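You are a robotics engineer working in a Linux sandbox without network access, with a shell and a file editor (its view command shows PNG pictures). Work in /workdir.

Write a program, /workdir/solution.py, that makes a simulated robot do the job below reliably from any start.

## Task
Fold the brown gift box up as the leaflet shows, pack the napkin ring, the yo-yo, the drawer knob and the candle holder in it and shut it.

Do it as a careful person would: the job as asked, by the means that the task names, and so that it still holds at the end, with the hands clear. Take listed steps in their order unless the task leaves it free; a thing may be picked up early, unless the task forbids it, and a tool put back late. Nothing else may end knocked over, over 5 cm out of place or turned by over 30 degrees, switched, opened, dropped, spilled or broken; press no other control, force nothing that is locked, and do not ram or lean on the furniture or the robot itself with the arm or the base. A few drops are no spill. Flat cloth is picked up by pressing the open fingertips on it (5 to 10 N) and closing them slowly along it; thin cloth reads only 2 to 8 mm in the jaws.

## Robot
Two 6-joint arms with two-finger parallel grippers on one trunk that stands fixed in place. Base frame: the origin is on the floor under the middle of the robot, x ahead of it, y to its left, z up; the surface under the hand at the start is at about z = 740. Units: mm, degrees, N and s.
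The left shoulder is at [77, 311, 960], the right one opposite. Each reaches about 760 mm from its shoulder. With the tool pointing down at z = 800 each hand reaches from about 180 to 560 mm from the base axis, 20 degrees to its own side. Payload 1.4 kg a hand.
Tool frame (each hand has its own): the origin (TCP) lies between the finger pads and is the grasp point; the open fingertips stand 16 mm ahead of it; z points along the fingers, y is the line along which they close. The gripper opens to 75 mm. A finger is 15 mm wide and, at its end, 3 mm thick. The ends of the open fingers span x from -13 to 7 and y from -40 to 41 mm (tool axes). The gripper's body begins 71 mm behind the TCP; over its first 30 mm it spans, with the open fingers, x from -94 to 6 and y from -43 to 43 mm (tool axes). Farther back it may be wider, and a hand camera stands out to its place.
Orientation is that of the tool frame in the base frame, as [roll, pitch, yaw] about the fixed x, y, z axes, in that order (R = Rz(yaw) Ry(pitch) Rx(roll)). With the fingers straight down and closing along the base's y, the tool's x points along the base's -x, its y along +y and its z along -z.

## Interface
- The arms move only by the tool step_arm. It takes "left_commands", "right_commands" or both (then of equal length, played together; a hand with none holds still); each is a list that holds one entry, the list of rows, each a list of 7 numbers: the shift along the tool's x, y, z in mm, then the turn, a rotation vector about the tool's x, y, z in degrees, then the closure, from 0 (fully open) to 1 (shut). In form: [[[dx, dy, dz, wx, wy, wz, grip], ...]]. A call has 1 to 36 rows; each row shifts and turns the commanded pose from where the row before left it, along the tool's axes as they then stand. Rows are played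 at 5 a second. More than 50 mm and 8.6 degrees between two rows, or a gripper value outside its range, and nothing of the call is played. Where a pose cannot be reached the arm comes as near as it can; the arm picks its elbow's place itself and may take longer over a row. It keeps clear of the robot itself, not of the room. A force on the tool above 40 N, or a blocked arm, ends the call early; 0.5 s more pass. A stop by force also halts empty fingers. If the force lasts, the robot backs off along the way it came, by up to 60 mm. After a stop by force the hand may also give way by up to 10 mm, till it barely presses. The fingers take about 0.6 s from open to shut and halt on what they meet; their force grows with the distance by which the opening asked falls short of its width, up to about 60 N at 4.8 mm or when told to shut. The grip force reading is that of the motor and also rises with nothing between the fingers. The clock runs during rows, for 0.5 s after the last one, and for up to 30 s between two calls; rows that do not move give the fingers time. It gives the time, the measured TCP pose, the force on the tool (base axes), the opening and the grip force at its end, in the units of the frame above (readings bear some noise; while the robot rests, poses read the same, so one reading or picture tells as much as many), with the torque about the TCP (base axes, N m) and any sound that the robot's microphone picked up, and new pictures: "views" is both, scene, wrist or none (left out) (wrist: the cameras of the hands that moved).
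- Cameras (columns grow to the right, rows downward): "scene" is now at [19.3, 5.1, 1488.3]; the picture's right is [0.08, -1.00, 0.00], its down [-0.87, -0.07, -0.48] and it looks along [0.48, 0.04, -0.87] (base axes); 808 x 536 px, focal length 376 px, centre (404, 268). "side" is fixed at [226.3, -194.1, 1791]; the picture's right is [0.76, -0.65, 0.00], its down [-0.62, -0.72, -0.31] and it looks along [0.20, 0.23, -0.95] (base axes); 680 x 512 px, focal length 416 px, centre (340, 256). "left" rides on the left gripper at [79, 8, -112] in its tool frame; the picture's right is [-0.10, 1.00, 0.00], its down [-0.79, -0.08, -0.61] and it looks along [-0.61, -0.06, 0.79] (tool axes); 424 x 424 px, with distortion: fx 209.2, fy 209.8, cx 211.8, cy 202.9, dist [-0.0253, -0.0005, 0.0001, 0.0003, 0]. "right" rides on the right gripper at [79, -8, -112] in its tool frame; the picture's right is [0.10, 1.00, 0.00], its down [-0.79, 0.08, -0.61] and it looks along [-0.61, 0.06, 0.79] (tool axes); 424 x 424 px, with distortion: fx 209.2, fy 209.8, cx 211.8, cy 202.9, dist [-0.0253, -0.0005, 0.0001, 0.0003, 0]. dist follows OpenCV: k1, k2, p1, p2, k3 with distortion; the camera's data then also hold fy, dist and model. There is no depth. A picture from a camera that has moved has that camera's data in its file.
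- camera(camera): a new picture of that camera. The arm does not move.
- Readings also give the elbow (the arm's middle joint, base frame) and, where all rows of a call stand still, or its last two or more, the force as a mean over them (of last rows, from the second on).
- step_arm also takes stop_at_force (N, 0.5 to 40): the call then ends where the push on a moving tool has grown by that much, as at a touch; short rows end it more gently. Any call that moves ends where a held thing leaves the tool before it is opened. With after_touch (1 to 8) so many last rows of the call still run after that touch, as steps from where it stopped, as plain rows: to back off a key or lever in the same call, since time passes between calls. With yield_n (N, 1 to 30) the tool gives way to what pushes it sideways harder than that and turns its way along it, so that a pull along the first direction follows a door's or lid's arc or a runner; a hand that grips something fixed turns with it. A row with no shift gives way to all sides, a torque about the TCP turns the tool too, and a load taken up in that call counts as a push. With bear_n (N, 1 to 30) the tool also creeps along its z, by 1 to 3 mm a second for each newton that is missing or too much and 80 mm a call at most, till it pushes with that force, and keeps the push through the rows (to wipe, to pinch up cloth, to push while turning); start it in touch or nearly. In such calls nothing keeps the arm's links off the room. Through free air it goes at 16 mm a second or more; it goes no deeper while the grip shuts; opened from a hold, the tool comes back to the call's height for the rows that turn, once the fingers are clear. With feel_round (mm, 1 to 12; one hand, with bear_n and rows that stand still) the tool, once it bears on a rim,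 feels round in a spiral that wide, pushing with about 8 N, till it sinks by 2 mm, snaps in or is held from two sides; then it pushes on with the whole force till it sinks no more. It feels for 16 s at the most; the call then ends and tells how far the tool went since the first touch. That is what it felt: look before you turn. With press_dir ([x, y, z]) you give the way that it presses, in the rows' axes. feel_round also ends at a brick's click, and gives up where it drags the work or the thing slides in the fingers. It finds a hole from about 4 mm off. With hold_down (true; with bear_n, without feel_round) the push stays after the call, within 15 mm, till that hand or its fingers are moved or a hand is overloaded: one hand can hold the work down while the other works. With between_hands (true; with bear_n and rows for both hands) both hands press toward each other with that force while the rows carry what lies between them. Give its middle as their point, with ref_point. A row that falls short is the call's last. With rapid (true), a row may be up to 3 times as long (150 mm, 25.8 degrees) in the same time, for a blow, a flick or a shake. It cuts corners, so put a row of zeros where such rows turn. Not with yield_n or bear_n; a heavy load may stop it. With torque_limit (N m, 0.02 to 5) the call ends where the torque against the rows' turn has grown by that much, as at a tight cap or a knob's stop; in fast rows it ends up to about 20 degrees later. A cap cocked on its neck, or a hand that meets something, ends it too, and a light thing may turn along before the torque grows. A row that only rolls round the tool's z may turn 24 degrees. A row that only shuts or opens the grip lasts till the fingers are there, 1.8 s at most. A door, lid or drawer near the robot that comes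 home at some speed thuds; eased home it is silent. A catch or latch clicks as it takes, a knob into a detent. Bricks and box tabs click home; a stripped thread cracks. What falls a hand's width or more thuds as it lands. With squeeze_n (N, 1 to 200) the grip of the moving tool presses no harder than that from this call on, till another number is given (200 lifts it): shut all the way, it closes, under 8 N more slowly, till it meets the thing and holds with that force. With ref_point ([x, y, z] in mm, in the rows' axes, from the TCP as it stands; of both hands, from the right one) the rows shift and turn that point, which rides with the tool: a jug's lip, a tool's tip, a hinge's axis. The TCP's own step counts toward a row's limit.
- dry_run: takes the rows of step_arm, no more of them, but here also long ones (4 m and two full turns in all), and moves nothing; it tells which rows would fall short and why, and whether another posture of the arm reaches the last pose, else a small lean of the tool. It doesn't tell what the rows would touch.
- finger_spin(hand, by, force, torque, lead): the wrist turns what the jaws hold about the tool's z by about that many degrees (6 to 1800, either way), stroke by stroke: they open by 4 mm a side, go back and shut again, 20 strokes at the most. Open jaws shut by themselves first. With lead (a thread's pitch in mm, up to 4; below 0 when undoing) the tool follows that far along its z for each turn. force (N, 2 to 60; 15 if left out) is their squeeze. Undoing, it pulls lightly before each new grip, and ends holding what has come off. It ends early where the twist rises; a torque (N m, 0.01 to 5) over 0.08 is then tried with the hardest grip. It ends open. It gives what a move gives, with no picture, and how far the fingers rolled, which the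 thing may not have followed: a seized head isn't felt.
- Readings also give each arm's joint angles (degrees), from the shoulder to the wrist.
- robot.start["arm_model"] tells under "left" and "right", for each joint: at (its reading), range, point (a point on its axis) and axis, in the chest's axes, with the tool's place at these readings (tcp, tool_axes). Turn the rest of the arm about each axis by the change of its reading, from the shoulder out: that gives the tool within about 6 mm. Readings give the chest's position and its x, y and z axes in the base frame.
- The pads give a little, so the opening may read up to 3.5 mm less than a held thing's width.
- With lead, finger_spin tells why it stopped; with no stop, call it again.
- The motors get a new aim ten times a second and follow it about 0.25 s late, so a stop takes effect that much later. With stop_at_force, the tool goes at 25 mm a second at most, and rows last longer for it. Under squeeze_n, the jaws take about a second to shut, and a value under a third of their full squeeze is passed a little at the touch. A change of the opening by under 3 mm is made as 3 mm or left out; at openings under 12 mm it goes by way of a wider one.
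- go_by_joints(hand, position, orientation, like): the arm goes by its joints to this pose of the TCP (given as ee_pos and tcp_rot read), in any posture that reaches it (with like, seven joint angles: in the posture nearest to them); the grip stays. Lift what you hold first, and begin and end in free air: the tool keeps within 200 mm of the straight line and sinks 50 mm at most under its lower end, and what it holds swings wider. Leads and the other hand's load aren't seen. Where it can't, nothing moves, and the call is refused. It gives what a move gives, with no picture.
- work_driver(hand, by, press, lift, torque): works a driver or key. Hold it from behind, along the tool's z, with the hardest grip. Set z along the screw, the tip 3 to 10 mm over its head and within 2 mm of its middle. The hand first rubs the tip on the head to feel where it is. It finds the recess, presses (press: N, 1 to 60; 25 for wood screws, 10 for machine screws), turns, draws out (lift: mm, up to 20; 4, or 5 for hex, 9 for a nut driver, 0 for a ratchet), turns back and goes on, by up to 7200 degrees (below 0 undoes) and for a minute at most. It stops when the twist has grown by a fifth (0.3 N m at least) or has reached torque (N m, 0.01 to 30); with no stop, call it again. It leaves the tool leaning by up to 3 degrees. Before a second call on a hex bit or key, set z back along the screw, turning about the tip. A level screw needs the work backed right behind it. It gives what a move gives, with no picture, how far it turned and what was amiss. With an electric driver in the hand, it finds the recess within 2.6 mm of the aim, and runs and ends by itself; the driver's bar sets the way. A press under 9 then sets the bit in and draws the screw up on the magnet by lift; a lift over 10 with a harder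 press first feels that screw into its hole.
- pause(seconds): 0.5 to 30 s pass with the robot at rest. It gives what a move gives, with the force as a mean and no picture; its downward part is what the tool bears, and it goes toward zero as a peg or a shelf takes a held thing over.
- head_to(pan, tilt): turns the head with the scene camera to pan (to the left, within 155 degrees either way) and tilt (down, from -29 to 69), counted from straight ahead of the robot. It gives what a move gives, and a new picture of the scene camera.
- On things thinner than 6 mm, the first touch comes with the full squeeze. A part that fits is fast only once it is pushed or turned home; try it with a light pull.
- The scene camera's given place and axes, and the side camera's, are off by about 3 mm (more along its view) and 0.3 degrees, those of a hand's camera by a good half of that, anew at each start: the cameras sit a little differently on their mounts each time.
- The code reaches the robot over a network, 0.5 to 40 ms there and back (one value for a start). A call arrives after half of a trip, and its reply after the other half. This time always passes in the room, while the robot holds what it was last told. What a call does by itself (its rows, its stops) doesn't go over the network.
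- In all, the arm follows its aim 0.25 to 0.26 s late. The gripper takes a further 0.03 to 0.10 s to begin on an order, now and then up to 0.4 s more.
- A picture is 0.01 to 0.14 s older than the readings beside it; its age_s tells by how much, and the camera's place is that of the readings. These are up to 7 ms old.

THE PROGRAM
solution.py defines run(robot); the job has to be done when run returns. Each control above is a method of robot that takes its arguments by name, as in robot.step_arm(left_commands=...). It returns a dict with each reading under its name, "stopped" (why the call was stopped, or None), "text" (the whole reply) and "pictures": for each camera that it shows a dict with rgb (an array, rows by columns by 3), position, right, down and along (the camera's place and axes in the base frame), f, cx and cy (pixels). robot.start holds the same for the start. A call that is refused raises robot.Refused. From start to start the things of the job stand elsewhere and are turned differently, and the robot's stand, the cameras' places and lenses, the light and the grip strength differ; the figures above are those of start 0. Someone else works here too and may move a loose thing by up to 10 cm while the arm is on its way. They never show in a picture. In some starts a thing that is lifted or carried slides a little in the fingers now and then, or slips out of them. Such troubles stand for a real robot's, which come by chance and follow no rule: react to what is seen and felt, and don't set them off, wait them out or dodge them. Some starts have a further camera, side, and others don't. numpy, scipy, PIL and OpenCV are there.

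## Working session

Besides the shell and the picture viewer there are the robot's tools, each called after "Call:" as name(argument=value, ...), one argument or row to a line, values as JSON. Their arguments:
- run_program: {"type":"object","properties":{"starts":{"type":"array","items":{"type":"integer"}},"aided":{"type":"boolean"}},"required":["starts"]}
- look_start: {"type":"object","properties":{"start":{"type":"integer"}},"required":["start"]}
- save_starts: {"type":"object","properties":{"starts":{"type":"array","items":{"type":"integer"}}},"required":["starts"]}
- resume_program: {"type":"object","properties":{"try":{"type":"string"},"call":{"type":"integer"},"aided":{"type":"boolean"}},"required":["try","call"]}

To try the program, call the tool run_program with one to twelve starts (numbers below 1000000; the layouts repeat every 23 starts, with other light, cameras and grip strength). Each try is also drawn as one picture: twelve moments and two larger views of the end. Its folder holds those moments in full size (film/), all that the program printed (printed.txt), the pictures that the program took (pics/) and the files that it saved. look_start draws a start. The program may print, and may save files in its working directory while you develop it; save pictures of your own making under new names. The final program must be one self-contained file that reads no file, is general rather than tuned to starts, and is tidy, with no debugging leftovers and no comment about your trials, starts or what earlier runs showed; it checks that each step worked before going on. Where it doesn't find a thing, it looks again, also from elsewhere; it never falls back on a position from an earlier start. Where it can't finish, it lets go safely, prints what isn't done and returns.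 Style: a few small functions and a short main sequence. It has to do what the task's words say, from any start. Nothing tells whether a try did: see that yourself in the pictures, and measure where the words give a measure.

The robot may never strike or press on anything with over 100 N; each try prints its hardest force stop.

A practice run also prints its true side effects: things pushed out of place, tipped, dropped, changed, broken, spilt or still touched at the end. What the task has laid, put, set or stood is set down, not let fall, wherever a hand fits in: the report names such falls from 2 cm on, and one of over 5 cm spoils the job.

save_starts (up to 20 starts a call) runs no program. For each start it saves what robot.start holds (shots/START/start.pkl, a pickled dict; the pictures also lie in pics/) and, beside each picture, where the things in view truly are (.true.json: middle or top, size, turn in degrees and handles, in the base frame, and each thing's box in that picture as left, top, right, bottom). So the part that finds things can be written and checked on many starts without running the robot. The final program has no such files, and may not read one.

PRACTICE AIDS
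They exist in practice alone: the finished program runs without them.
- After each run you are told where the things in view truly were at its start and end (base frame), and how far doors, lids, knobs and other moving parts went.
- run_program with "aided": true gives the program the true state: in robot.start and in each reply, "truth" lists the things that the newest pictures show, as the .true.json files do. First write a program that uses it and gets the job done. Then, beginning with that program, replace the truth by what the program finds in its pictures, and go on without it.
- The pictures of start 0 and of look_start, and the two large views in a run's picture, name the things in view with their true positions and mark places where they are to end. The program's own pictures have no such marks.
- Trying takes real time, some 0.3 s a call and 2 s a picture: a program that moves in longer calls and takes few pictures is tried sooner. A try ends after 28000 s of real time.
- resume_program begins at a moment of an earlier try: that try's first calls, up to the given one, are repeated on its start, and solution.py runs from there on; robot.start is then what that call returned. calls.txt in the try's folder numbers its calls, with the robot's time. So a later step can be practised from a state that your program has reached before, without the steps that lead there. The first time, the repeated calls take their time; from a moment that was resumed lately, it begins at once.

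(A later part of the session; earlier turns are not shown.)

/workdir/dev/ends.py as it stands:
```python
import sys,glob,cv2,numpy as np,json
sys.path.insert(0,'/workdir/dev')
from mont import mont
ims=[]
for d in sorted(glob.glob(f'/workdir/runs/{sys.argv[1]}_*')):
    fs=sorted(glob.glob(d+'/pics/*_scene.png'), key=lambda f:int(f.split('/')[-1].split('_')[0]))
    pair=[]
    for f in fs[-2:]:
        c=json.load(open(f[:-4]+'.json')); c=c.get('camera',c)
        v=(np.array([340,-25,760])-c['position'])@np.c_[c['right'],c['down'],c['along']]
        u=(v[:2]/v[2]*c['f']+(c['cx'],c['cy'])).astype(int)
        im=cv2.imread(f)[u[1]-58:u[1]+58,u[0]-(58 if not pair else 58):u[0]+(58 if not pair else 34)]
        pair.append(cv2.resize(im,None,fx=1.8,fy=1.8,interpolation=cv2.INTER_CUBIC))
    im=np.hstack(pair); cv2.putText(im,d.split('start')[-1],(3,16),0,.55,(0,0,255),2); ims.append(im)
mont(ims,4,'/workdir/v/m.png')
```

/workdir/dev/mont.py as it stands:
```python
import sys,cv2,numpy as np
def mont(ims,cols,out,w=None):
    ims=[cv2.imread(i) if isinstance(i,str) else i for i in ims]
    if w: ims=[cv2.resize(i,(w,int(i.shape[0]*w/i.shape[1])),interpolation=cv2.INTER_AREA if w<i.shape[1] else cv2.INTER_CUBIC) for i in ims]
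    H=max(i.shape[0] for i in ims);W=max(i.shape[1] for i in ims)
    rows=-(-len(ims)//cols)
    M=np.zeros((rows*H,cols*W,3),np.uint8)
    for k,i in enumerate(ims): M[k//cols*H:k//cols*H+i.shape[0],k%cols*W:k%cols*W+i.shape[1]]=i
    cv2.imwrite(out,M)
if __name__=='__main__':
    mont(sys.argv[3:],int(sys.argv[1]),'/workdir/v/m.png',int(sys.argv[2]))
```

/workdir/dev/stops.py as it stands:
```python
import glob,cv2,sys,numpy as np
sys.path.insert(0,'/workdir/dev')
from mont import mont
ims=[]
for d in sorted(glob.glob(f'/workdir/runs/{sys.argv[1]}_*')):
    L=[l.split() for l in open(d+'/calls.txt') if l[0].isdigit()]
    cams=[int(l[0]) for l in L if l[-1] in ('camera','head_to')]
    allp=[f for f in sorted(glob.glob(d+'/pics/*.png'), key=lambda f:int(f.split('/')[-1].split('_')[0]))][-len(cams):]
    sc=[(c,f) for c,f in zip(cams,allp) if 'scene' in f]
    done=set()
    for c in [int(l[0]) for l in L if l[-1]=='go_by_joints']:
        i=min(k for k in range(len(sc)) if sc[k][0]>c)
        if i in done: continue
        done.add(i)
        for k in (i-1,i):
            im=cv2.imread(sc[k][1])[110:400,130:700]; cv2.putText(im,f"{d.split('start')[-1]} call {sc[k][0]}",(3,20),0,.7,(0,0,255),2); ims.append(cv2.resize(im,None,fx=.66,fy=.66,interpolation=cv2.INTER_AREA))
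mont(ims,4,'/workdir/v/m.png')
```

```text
truly, at the start (base frame, mm): brown gift box middle [348.0, -73.0, 741.0], turned -58.0 degrees; napkin ring middle [460.0, 213.0, 754.0], turned 16.0 degrees; brown gift box inside top [349.0, -72.0, 743.0], turned -58.0 degrees; yo-yo middle [300.0, 140.0, 754.0], turned -84.0 degrees; drawer knob middle [253.0, -382.0, 753.0], turned -121.0 degrees; candle holder middle [321.0, -287.0, 753.0], turned -94.0 degrees; brown gift box left side middle [287.0, 24.0, 741.0], turned to 0.0 degrees (shut 90.0, open 0.0); brown gift box right front ear middle [335.0, -215.0, 741.0], turned to -0.0 degrees (shut 90.0, open 0.0); brown gift box left front ear middle [214.0, -22.0, 741.0], turned to -0.0 degrees (shut 90.0, open 0.0); brown gift box left back ear middle [358.0, 68.0, 741.0], turned to 0.0 degrees (shut 90.0, open 0.0); brown gift box right side middle [408.0, -169.0, 741.0], turned to 0.0 degrees (shut 90.0, open 0.0); brown gift box inner wall middle [233.0, -144.0, 741.0], turned to -0.0 degrees (shut 90.0, open 0.0); brown gift box wall top middle [254.0, -131.0, 741.0], turned to -0.0 degrees (shut 90.0, open 0.0); brown gift box front wall middle [276.0, -117.0, 741.0], turned to -0.0 degrees (shut 90.0, open 0.0); brown gift box back wall middle [419.0, -28.0, 741.0], turned to -0.0 degrees (shut 90.0, open 0.0); brown gift box left lid wing middle [434.0, 103.0, 741.0], turned to 0.0 degrees (shut 90.0, open 0.0)
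truly, at the end (base frame, mm): brown gift box middle [336.0, -7.0, 741.0], turned -180.0 degrees; napkin ring middle [327.0, 12.0, 757.0], turned -40.0 degrees; brown gift box inside top [336.0, -9.0, 743.0], turned -180.0 degrees; yo-yo middle [290.0, -17.0, 757.0], turned -38.0 degrees; drawer knob middle [375.0, 9.0, 756.0], turned 175.0 degrees; candle holder middle [355.0, -37.0, 756.0], turned -156.0 degrees; box leaflet middle [674.0, 338.0, 873.0], turned -81.0 degrees; brown gift box back wall middle [336.0, -70.0, 764.0], turned to 87.2 degrees (shut 90.0, open 0.0); brown gift box right back ear middle [270.0, -66.0, 764.0], turned to 89.3 degrees (shut 90.0, open 0.0); brown gift box wall top middle [336.0, 52.0, 787.0], turned to 88.7 degrees (shut 90.0, open 0.0); brown gift box front wall middle [336.0, 55.0, 764.0], turned to 89.3 degrees (shut 90.0, open 0.0); brown gift box left back ear middle [402.0, -65.0, 764.0], turned to 89.3 degrees (shut 90.0, open 0.0); brown gift box inner wall middle [336.0, 48.0, 765.0], turned to 90.4 degrees (shut 90.0, open 0.0); brown gift box lid flap middle [336.0, 43.0, 768.0], turned to 86.7 degrees (shut 90.0, open 0.0); brown gift box left front ear middle [399.0, 51.0, 764.0], turned to 89.6 degrees (shut 90.0, open 0.0); brown gift box lid middle [336.0, -14.0, 786.0], turned to 92.8 degrees (shut 90.0, open 0.0)
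truly, parts that move: brown gift box left side turns from 90 (shut) to 0 (open) degrees: 0 at the start, -0.1 to 140.7 on the way, 89.2 at the end; brown gift box right front ear turns from 90 (shut) to 0 (open) degrees: -0 at the start, -9.2 to 159.5 on the way, 89.6 at the end; brown gift box left front ear turns from 90 (shut) to 0 (open) degrees: -0 at the start, -12.9 to 161.6 on the way, 89.6 at the end; brown gift box left back ear turns from 90 (shut) to 0 (open) degrees: 0 at the start, -12.9 to 168.7 on the way, 89.3 at the end; brown gift box right side turns from 90 (shut) to 0 (open) degrees: 0 at the start, -0.1 to 138.9 on the way, 89.2 at the end; brown gift box inner wall turns from 90 (shut) to 0 (open) degrees: -0 at the start, -0.3 to 107.8 on the way, 90.4 at the end; brown gift box wall top turns from 90 (shut) to 0 (open) degrees: -0 at the start, -0.6 to 93.5 on the way, 88.7 at the end; brown gift box front wall turns from 90 (shut) to 0 (open) degrees: -0 at the start, -0 to 90.6 on the way, 89.3 at the end
The box is folded, packed and shut.

start 177: the program ran to its end; ended at 1195 s after 629 calls; force stops 0; side effects: none; picture: runs/168_start177/film.png
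truly, at the start (base frame, mm): brown gift box middle [463.0, 74.0, 741.0], turned -118.0 degrees; napkin ring middle [412.0, 336.0, 754.0], turned 176.0 degrees; brown gift box inside top [465.0, 73.0, 743.0], turned -118.0 degrees; yo-yo middle [466.0, 410.0, 754.0], turned -169.0 degrees; drawer knob middle [401.0, -128.0, 753.0], turned 152.0 degrees; candle holder middle [386.0, -265.0, 753.0], turned -126.0 degrees; brown gift box left front ear middle [441.0, 216.0, 741.0], turned to -0.0 degrees (shut 90.0, open 0.0); brown gift box inner wall middle [344.0, 138.0, 741.0], turned to 0.0 degrees (shut 90.0, open 0.0); brown gift box wall top middle [366.0, 126.0, 741.0], turned to -0.0 degrees (shut 90.0, open 0.0); brown gift box right front ear middle [333.0, 15.0, 741.0], turned to -0.0 degrees (shut 90.0, open 0.0); brown gift box right side middle [410.0, -26.0, 741.0], turned to 0.0 degrees (shut 90.0, open 0.0); brown gift box front wall middle [389.0, 114.0, 741.0], turned to -0.0 degrees (shut 90.0, open 0.0); brown gift box right back ear middle [483.0, -66.0, 741.0], turned to 0.0 degrees (shut 90.0, open 0.0); brown gift box left side middle [517.0, 175.0, 741.0], turned to 0.0 degrees (shut 90.0, open 0.0); brown gift box right lid wing middle [561.0, -95.0, 741.0], turned to 0.0 degrees (shut 90.0, open 0.0); brown gift box left back ear middle [591.0, 135.0, 741.0], turned to 0.0 degrees (shut 90.0, open 0.0)
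truly, at the end (base frame, mm): brown gift box middle [342.0, -6.0, 741.0], turned -179.0 degrees; napkin ring middle [332.0, 11.0, 757.0], turned 116.0 degrees; brown gift box inside top [342.0, -8.0, 743.0], turned -179.0 degrees; yo-yo middle [294.0, -17.0, 757.0], turned -124.0 degrees; drawer knob middle [382.0, 13.0, 756.0], turned 89.0 degrees; candle holder middle [362.0, -32.0, 756.0], turned -174.0 degrees; brown gift box back wall middle [343.0, -69.0, 764.0], turned to 87.2 degrees (shut 90.0, open 0.0); brown gift box wall top middle [340.0, 53.0, 787.0], turned to 85.1 degrees (shut 90.0, open 0.0); brown gift box right back ear middle [277.0, -66.0, 764.0], turned to 89.3 degrees (shut 90.0, open 0.0); brown gift box front wall middle [340.0, 56.0, 764.0], turned to 89.4 degrees (shut 90.0, open 0.0); brown gift box right front ear middle [277.0, 51.0, 764.0], turned to 89.6 degrees (shut 90.0, open 0.0); brown gift box inner wall middle [340.0, 49.0, 765.0], turned to 93.9 degrees (shut 90.0, open 0.0); brown gift box lid flap middle [340.0, 44.0, 769.0], turned to 87.2 degrees (shut 90.0, open 0.0); brown gift box left back ear middle [409.0, -63.0, 764.0], turned to 89.3 degrees (shut 90.0, open 0.0); brown gift box left front ear middle [404.0, 54.0, 764.0], turned to 89.6 degrees (shut 90.0, open 0.0); brown gift box lid middle [342.0, -13.0, 787.0], turned to 92.2 degrees (shut 90.0, open 0.0)
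truly, parts that move: brown gift box left front ear turns from 90 (shut) to 0 (open) degrees: -0 at the start, -9.4 to 163.9 on the way, 89.6 at the end; brown gift box inner wall turns from 90 (shut) to 0 (open) degrees: 0 at the start, 0 to 109.1 on the way, 93.9 at the end; brown gift box wall top turns from 90 (shut) to 0 (open) degrees: -0 at the start, -0 to 85.3 on the way, 85.1 at the end; brown gift box right front ear turns from 90 (shut) to 0 (open) degrees: -0 at the start, -18.1 to 161 on the way, 89.6 at the end; brown gift box right side turns from 90 (shut) to 0 (open) degrees: 0 at the start, -0.1 to 142.8 on the way, 89.1 at the end; brown gift box front wall turns from 90 (shut) to 0 (open) degrees: -0 at the start, -0 to 90.6 on the way, 89.4 at the end; brown gift box right back ear turns from 90 (shut) to 0 (open) degrees: 0 at the start, -18.1 to 167.5 on the way, 89.3 at the end; brown gift box left side turns from 90 (shut) to 0 (open) degrees: 0 at the start, -0.1 to 139.1 on the way, 89.1 at the end
The box is folded, packed and shut.

start 178: the program ran to its end; ended at 1153 s after 614 calls; force stops 0; side effects: none; picture: runs/168_start178/film.png
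truly, at the start (base frame, mm): brown gift box middle [348.0, -22.0, 741.0], turned -79.0 degrees; napkin ring middle [430.0, 202.0, 754.0], turned -80.0 degrees; brown gift box inside top [350.0, -22.0, 743.0], turned -79.0 degrees; yo-yo middle [501.0, 291.0, 754.0], turned 0.0 degrees; drawer knob middle [362.0, -276.0, 753.0], turned -173.0 degrees; candle holder middle [403.0, -370.0, 753.0], turned -110.0 degrees; brown gift box left side middle [327.0, 90.0, 741.0], turned to 0.0 degrees (shut 90.0, open 0.0); brown gift box right side middle [369.0, -134.0, 741.0], turned to 0.0 degrees (shut 90.0, open 0.0); brown gift box right front ear middle [284.0, -150.0, 741.0], turned to -0.0 degrees (shut 90.0, open 0.0); brown gift box left front ear middle [242.0, 74.0, 741.0], turned to -0.0 degrees (shut 90.0, open 0.0); brown gift box left back ear middle [409.0, 105.0, 741.0], turned to 0.0 degrees (shut 90.0, open 0.0); brown gift box right back ear middle [451.0, -119.0, 741.0], turned to 0.0 degrees (shut 90.0, open 0.0); brown gift box front wall middle [265.0, -38.0, 741.0], turned to -0.0 degrees (shut 90.0, open 0.0); brown gift box back wall middle [431.0, -7.0, 741.0], turned to -0.0 degrees (shut 90.0, open 0.0); brown gift box left lid wing middle [492.0, 110.0, 741.0], turned to 0.0 degrees (shut 90.0, open 0.0); brown gift box wall top middle [240.0, -43.0, 741.0], turned to -0.0 degrees (shut 90.0, open 0.0)
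truly, at the end (base frame, mm): brown gift box middle [335.0, -15.0, 741.0], turned 180.0 degrees; napkin ring middle [322.0, 8.0, 757.0], turned -135.0 degrees; brown gift box inside top [335.0, -16.0, 743.0], turned 180.0 degrees; yo-yo middle [286.0, -22.0, 757.0], turned 40.0 degrees; drawer knob middle [374.0, 1.0, 756.0], turned 127.0 degrees; candle holder middle [353.0, -45.0, 756.0], turned -157.0 degrees; brown gift box back wall middle [335.0, -77.0, 764.0], turned to 87.4 degrees (shut 90.0, open 0.0); brown gift box right back ear middle [269.0, -73.0, 764.0], turned to 89.4 degrees (shut 90.0, open 0.0); box leaflet middle [691.0, 368.0, 873.0], turned -94.0 degrees; brown gift box left back ear middle [401.0, -74.0, 764.0], turned to 89.4 degrees (shut 90.0, open 0.0); brown gift box wall top middle [336.0, 44.0, 787.0], turned to 89.3 degrees (shut 90.0, open 0.0); brown gift box front wall middle [336.0, 47.0, 764.0], turned to 89.3 degrees (shut 90.0, open 0.0); brown gift box right front ear middle [273.0, 44.0, 764.0], turned to 89.6 degrees (shut 90.0, open 0.0); brown gift box inner wall middle [336.0, 40.0, 764.0], turned to 89.8 degrees (shut 90.0, open 0.0); brown gift box lid flap middle [336.0, 36.0, 762.0], turned to 83.9 degrees (shut 90.0, open 0.0); brown gift box left front ear middle [399.0, 43.0, 764.0], turned to 89.6 degrees (shut 90.0, open 0.0)
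truly, parts that move: brown gift box left side turns from 90 (shut) to 0 (open) degrees: 0 at the start, -0.1 to 142.1 on the way, 89.7 at the end; brown gift box right side turns from 90 (shut) to 0 (open) degrees: 0 at the start, -0.1 to 140.1 on the way, 89.7 at the end; brown gift box right front ear turns from 90 (shut) to 0 (open) degrees: -0 at the start, -11.8 to 158.2 on the way, 89.6 at the end; brown gift box left front ear turns from 90 (shut) to 0 (open) degrees: -0 at the start, -16.5 to 163.1 on the way, 89.6 at the end; brown gift box left back ear turns from 90 (shut) to 0 (open) degrees: 0 at the start, -16.5 to 165.5 on the way, 89.4 at the end; brown gift box right back ear turns from 90 (shut) to 0 (open) degrees: 0 at the start, -11.8 to 163.5 on the way, 89.4 at the end; brown gift box front wall turns from 90 (shut) to 0 (open) degrees: -0 at the start, -0 to 90.6 on the way, 89.3 at the end; brown gift box back wall turns from 90 (shut) to 0 (open) degrees: -0 at the start, -0.2 to 90.6 on the way, 87.4 at the end
The box is folded, packed and shut.

start 179: the program ran to its end; ended at 1193 s after 645 calls; force stops 0; side effects: none; picture: runs/168_start179/film.png
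truly, at the start (base frame, mm): brown gift box middle [424.0, -158.0, 741.0], turned -120.0 degrees; napkin ring middle [210.0, 73.0, 754.0], turned 123.0 degrees; brown gift box inside top [425.0, -159.0, 743.0], turned -120.0 degrees; yo-yo middle [400.0, 191.0, 754.0], turned 92.0 degrees; drawer knob middle [363.0, -372.0, 753.0], turned 76.0 degrees; candle holder middle [297.0, 33.0, 753.0], turned 59.0 degrees; brown gift box right side middle [367.0, -257.0, 741.0], turned to 0.0 degrees (shut 90.0, open 0.0); brown gift box right front ear middle [292.0, -214.0, 741.0], turned to -0.0 degrees (shut 90.0, open 0.0); brown gift box right back ear middle [440.0, -298.0, 741.0], turned to 0.0 degrees (shut 90.0, open 0.0); brown gift box front wall middle [350.0, -116.0, 741.0], turned to -0.0 degrees (shut 90.0, open 0.0); brown gift box wall top middle [328.0, -103.0, 741.0], turned to -0.0 degrees (shut 90.0, open 0.0); brown gift box back wall middle [497.0, -200.0, 741.0], turned to -0.0 degrees (shut 90.0, open 0.0); brown gift box inner wall middle [306.0, -90.0, 741.0], turned to 0.0 degrees (shut 90.0, open 0.0); brown gift box right lid wing middle [516.0, -330.0, 741.0], turned to 0.0 degrees (shut 90.0, open 0.0); brown gift box left front ear middle [405.0, -16.0, 741.0], turned to -0.0 degrees (shut 90.0, open 0.0); brown gift box lid middle [565.0, -239.0, 741.0], turned to -0.0 degrees (shut 90.0, open 0.0)
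truly, at the end (base frame, mm): brown gift box middle [345.0, -9.0, 741.0], turned -180.0 degrees; napkin ring middle [333.0, 5.0, 757.0], turned 66.0 degrees; brown gift box inside top [345.0, -10.0, 743.0], turned -180.0 degrees; drawer knob middle [386.0, 12.0, 756.0], turned 16.0 degrees; candle holder middle [369.0, -28.0, 756.0], turned 11.0 degrees; box leaflet middle [637.0, 353.0, 873.0], turned -75.0 degrees; brown gift box back wall middle [345.0, -71.0, 764.0], turned to 87.4 degrees (shut 90.0, open 0.0); brown gift box right back ear middle [279.0, -68.0, 764.0], turned to 89.4 degrees (shut 90.0, open 0.0); brown gift box wall top middle [345.0, 50.0, 787.0], turned to 88.5 degrees (shut 90.0, open 0.0); brown gift box front wall middle [345.0, 53.0, 764.0], turned to 89.3 degrees (shut 90.0, open 0.0); brown gift box left back ear middle [412.0, -67.0, 764.0], turned to 89.4 degrees (shut 90.0, open 0.0); brown gift box right front ear middle [282.0, 49.0, 764.0], turned to 89.6 degrees (shut 90.0, open 0.0); brown gift box inner wall middle [345.0, 46.0, 765.0], turned to 90.6 degrees (shut 90.0, open 0.0); brown gift box lid flap middle [345.0, 41.0, 763.0], turned to 84.3 degrees (shut 90.0, open 0.0); brown gift box left front ear middle [408.0, 50.0, 764.0], turned to 89.6 degrees (shut 90.0, open 0.0); brown gift box lid middle [345.0, -16.0, 784.0], turned to 95.3 degrees (shut 90.0, open 0.0)
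truly, parts that move: brown gift box right side turns from 90 (shut) to 0 (open) degrees: 0 at the start, -0.1 to 139.3 on the way, 89.7 at the end; brown gift box right front ear turns from 90 (shut) to 0 (open) degrees: -0 at the start, -10 to 163.3 on the way, 89.6 at the end; brown gift box right back ear turns from 90 (shut) to 0 (open) degrees: 0 at the start, -10 to 165.7 on the way, 89.4 at the end; brown gift box front wall turns from 90 (shut) to 0 (open) degrees: -0 at the start, -0 to 90.5 on the way, 89.3 at the end; brown gift box wall top turns from 90 (shut) to 0 (open) degrees: -0 at the start, -0 to 96.7 on the way, 88.5 at the end; brown gift box back wall turns from 90 (shut) to 0 (open) degrees: -0 at the start, -0.2 to 90.6 on the way, 87.4 at the end; brown gift box inner wall turns from 90 (shut) to 0 (open) degrees: 0 at the start, 0 to 108.8 on the way, 90.6 at the end; brown gift box right lid wing turns from 90 (shut) to 0 (open) degrees: 0 at the start, 0 to 172 on the way, 95.8 at the end
Trouble: a thing is no longer where it was
The box is folded, packed and shut.
```

```bash
cd /workdir && python3 dev/ends.py 168 && cp v/m.png v/e168.png && python3 dev/stops.py 168; cp v/m.png v/s168.png; cat runs/16[78]_*/printed.txt | sort | uniq -c; grep -l "no longer" runs/16[78]_*/printed.txt | wc -l; cmp solution.py runs/168_start179/solution.py && echo "solution.py is the one that ran"
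```

```text
     24 The box is folded, packed and shut.
     11 Trouble: a thing is no longer where it was
      2 Trouble: an arm was stopped
11
solution.py is the one that ran
```

View /workdir/v/e168.png

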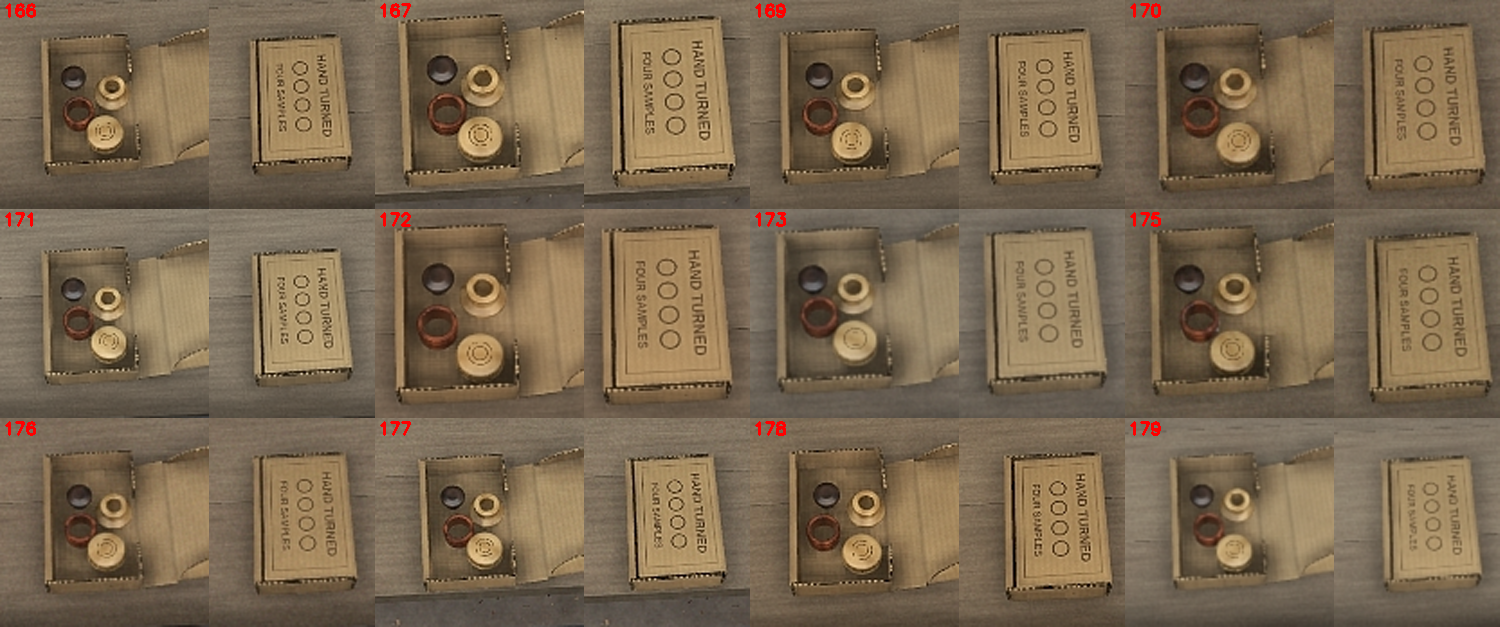

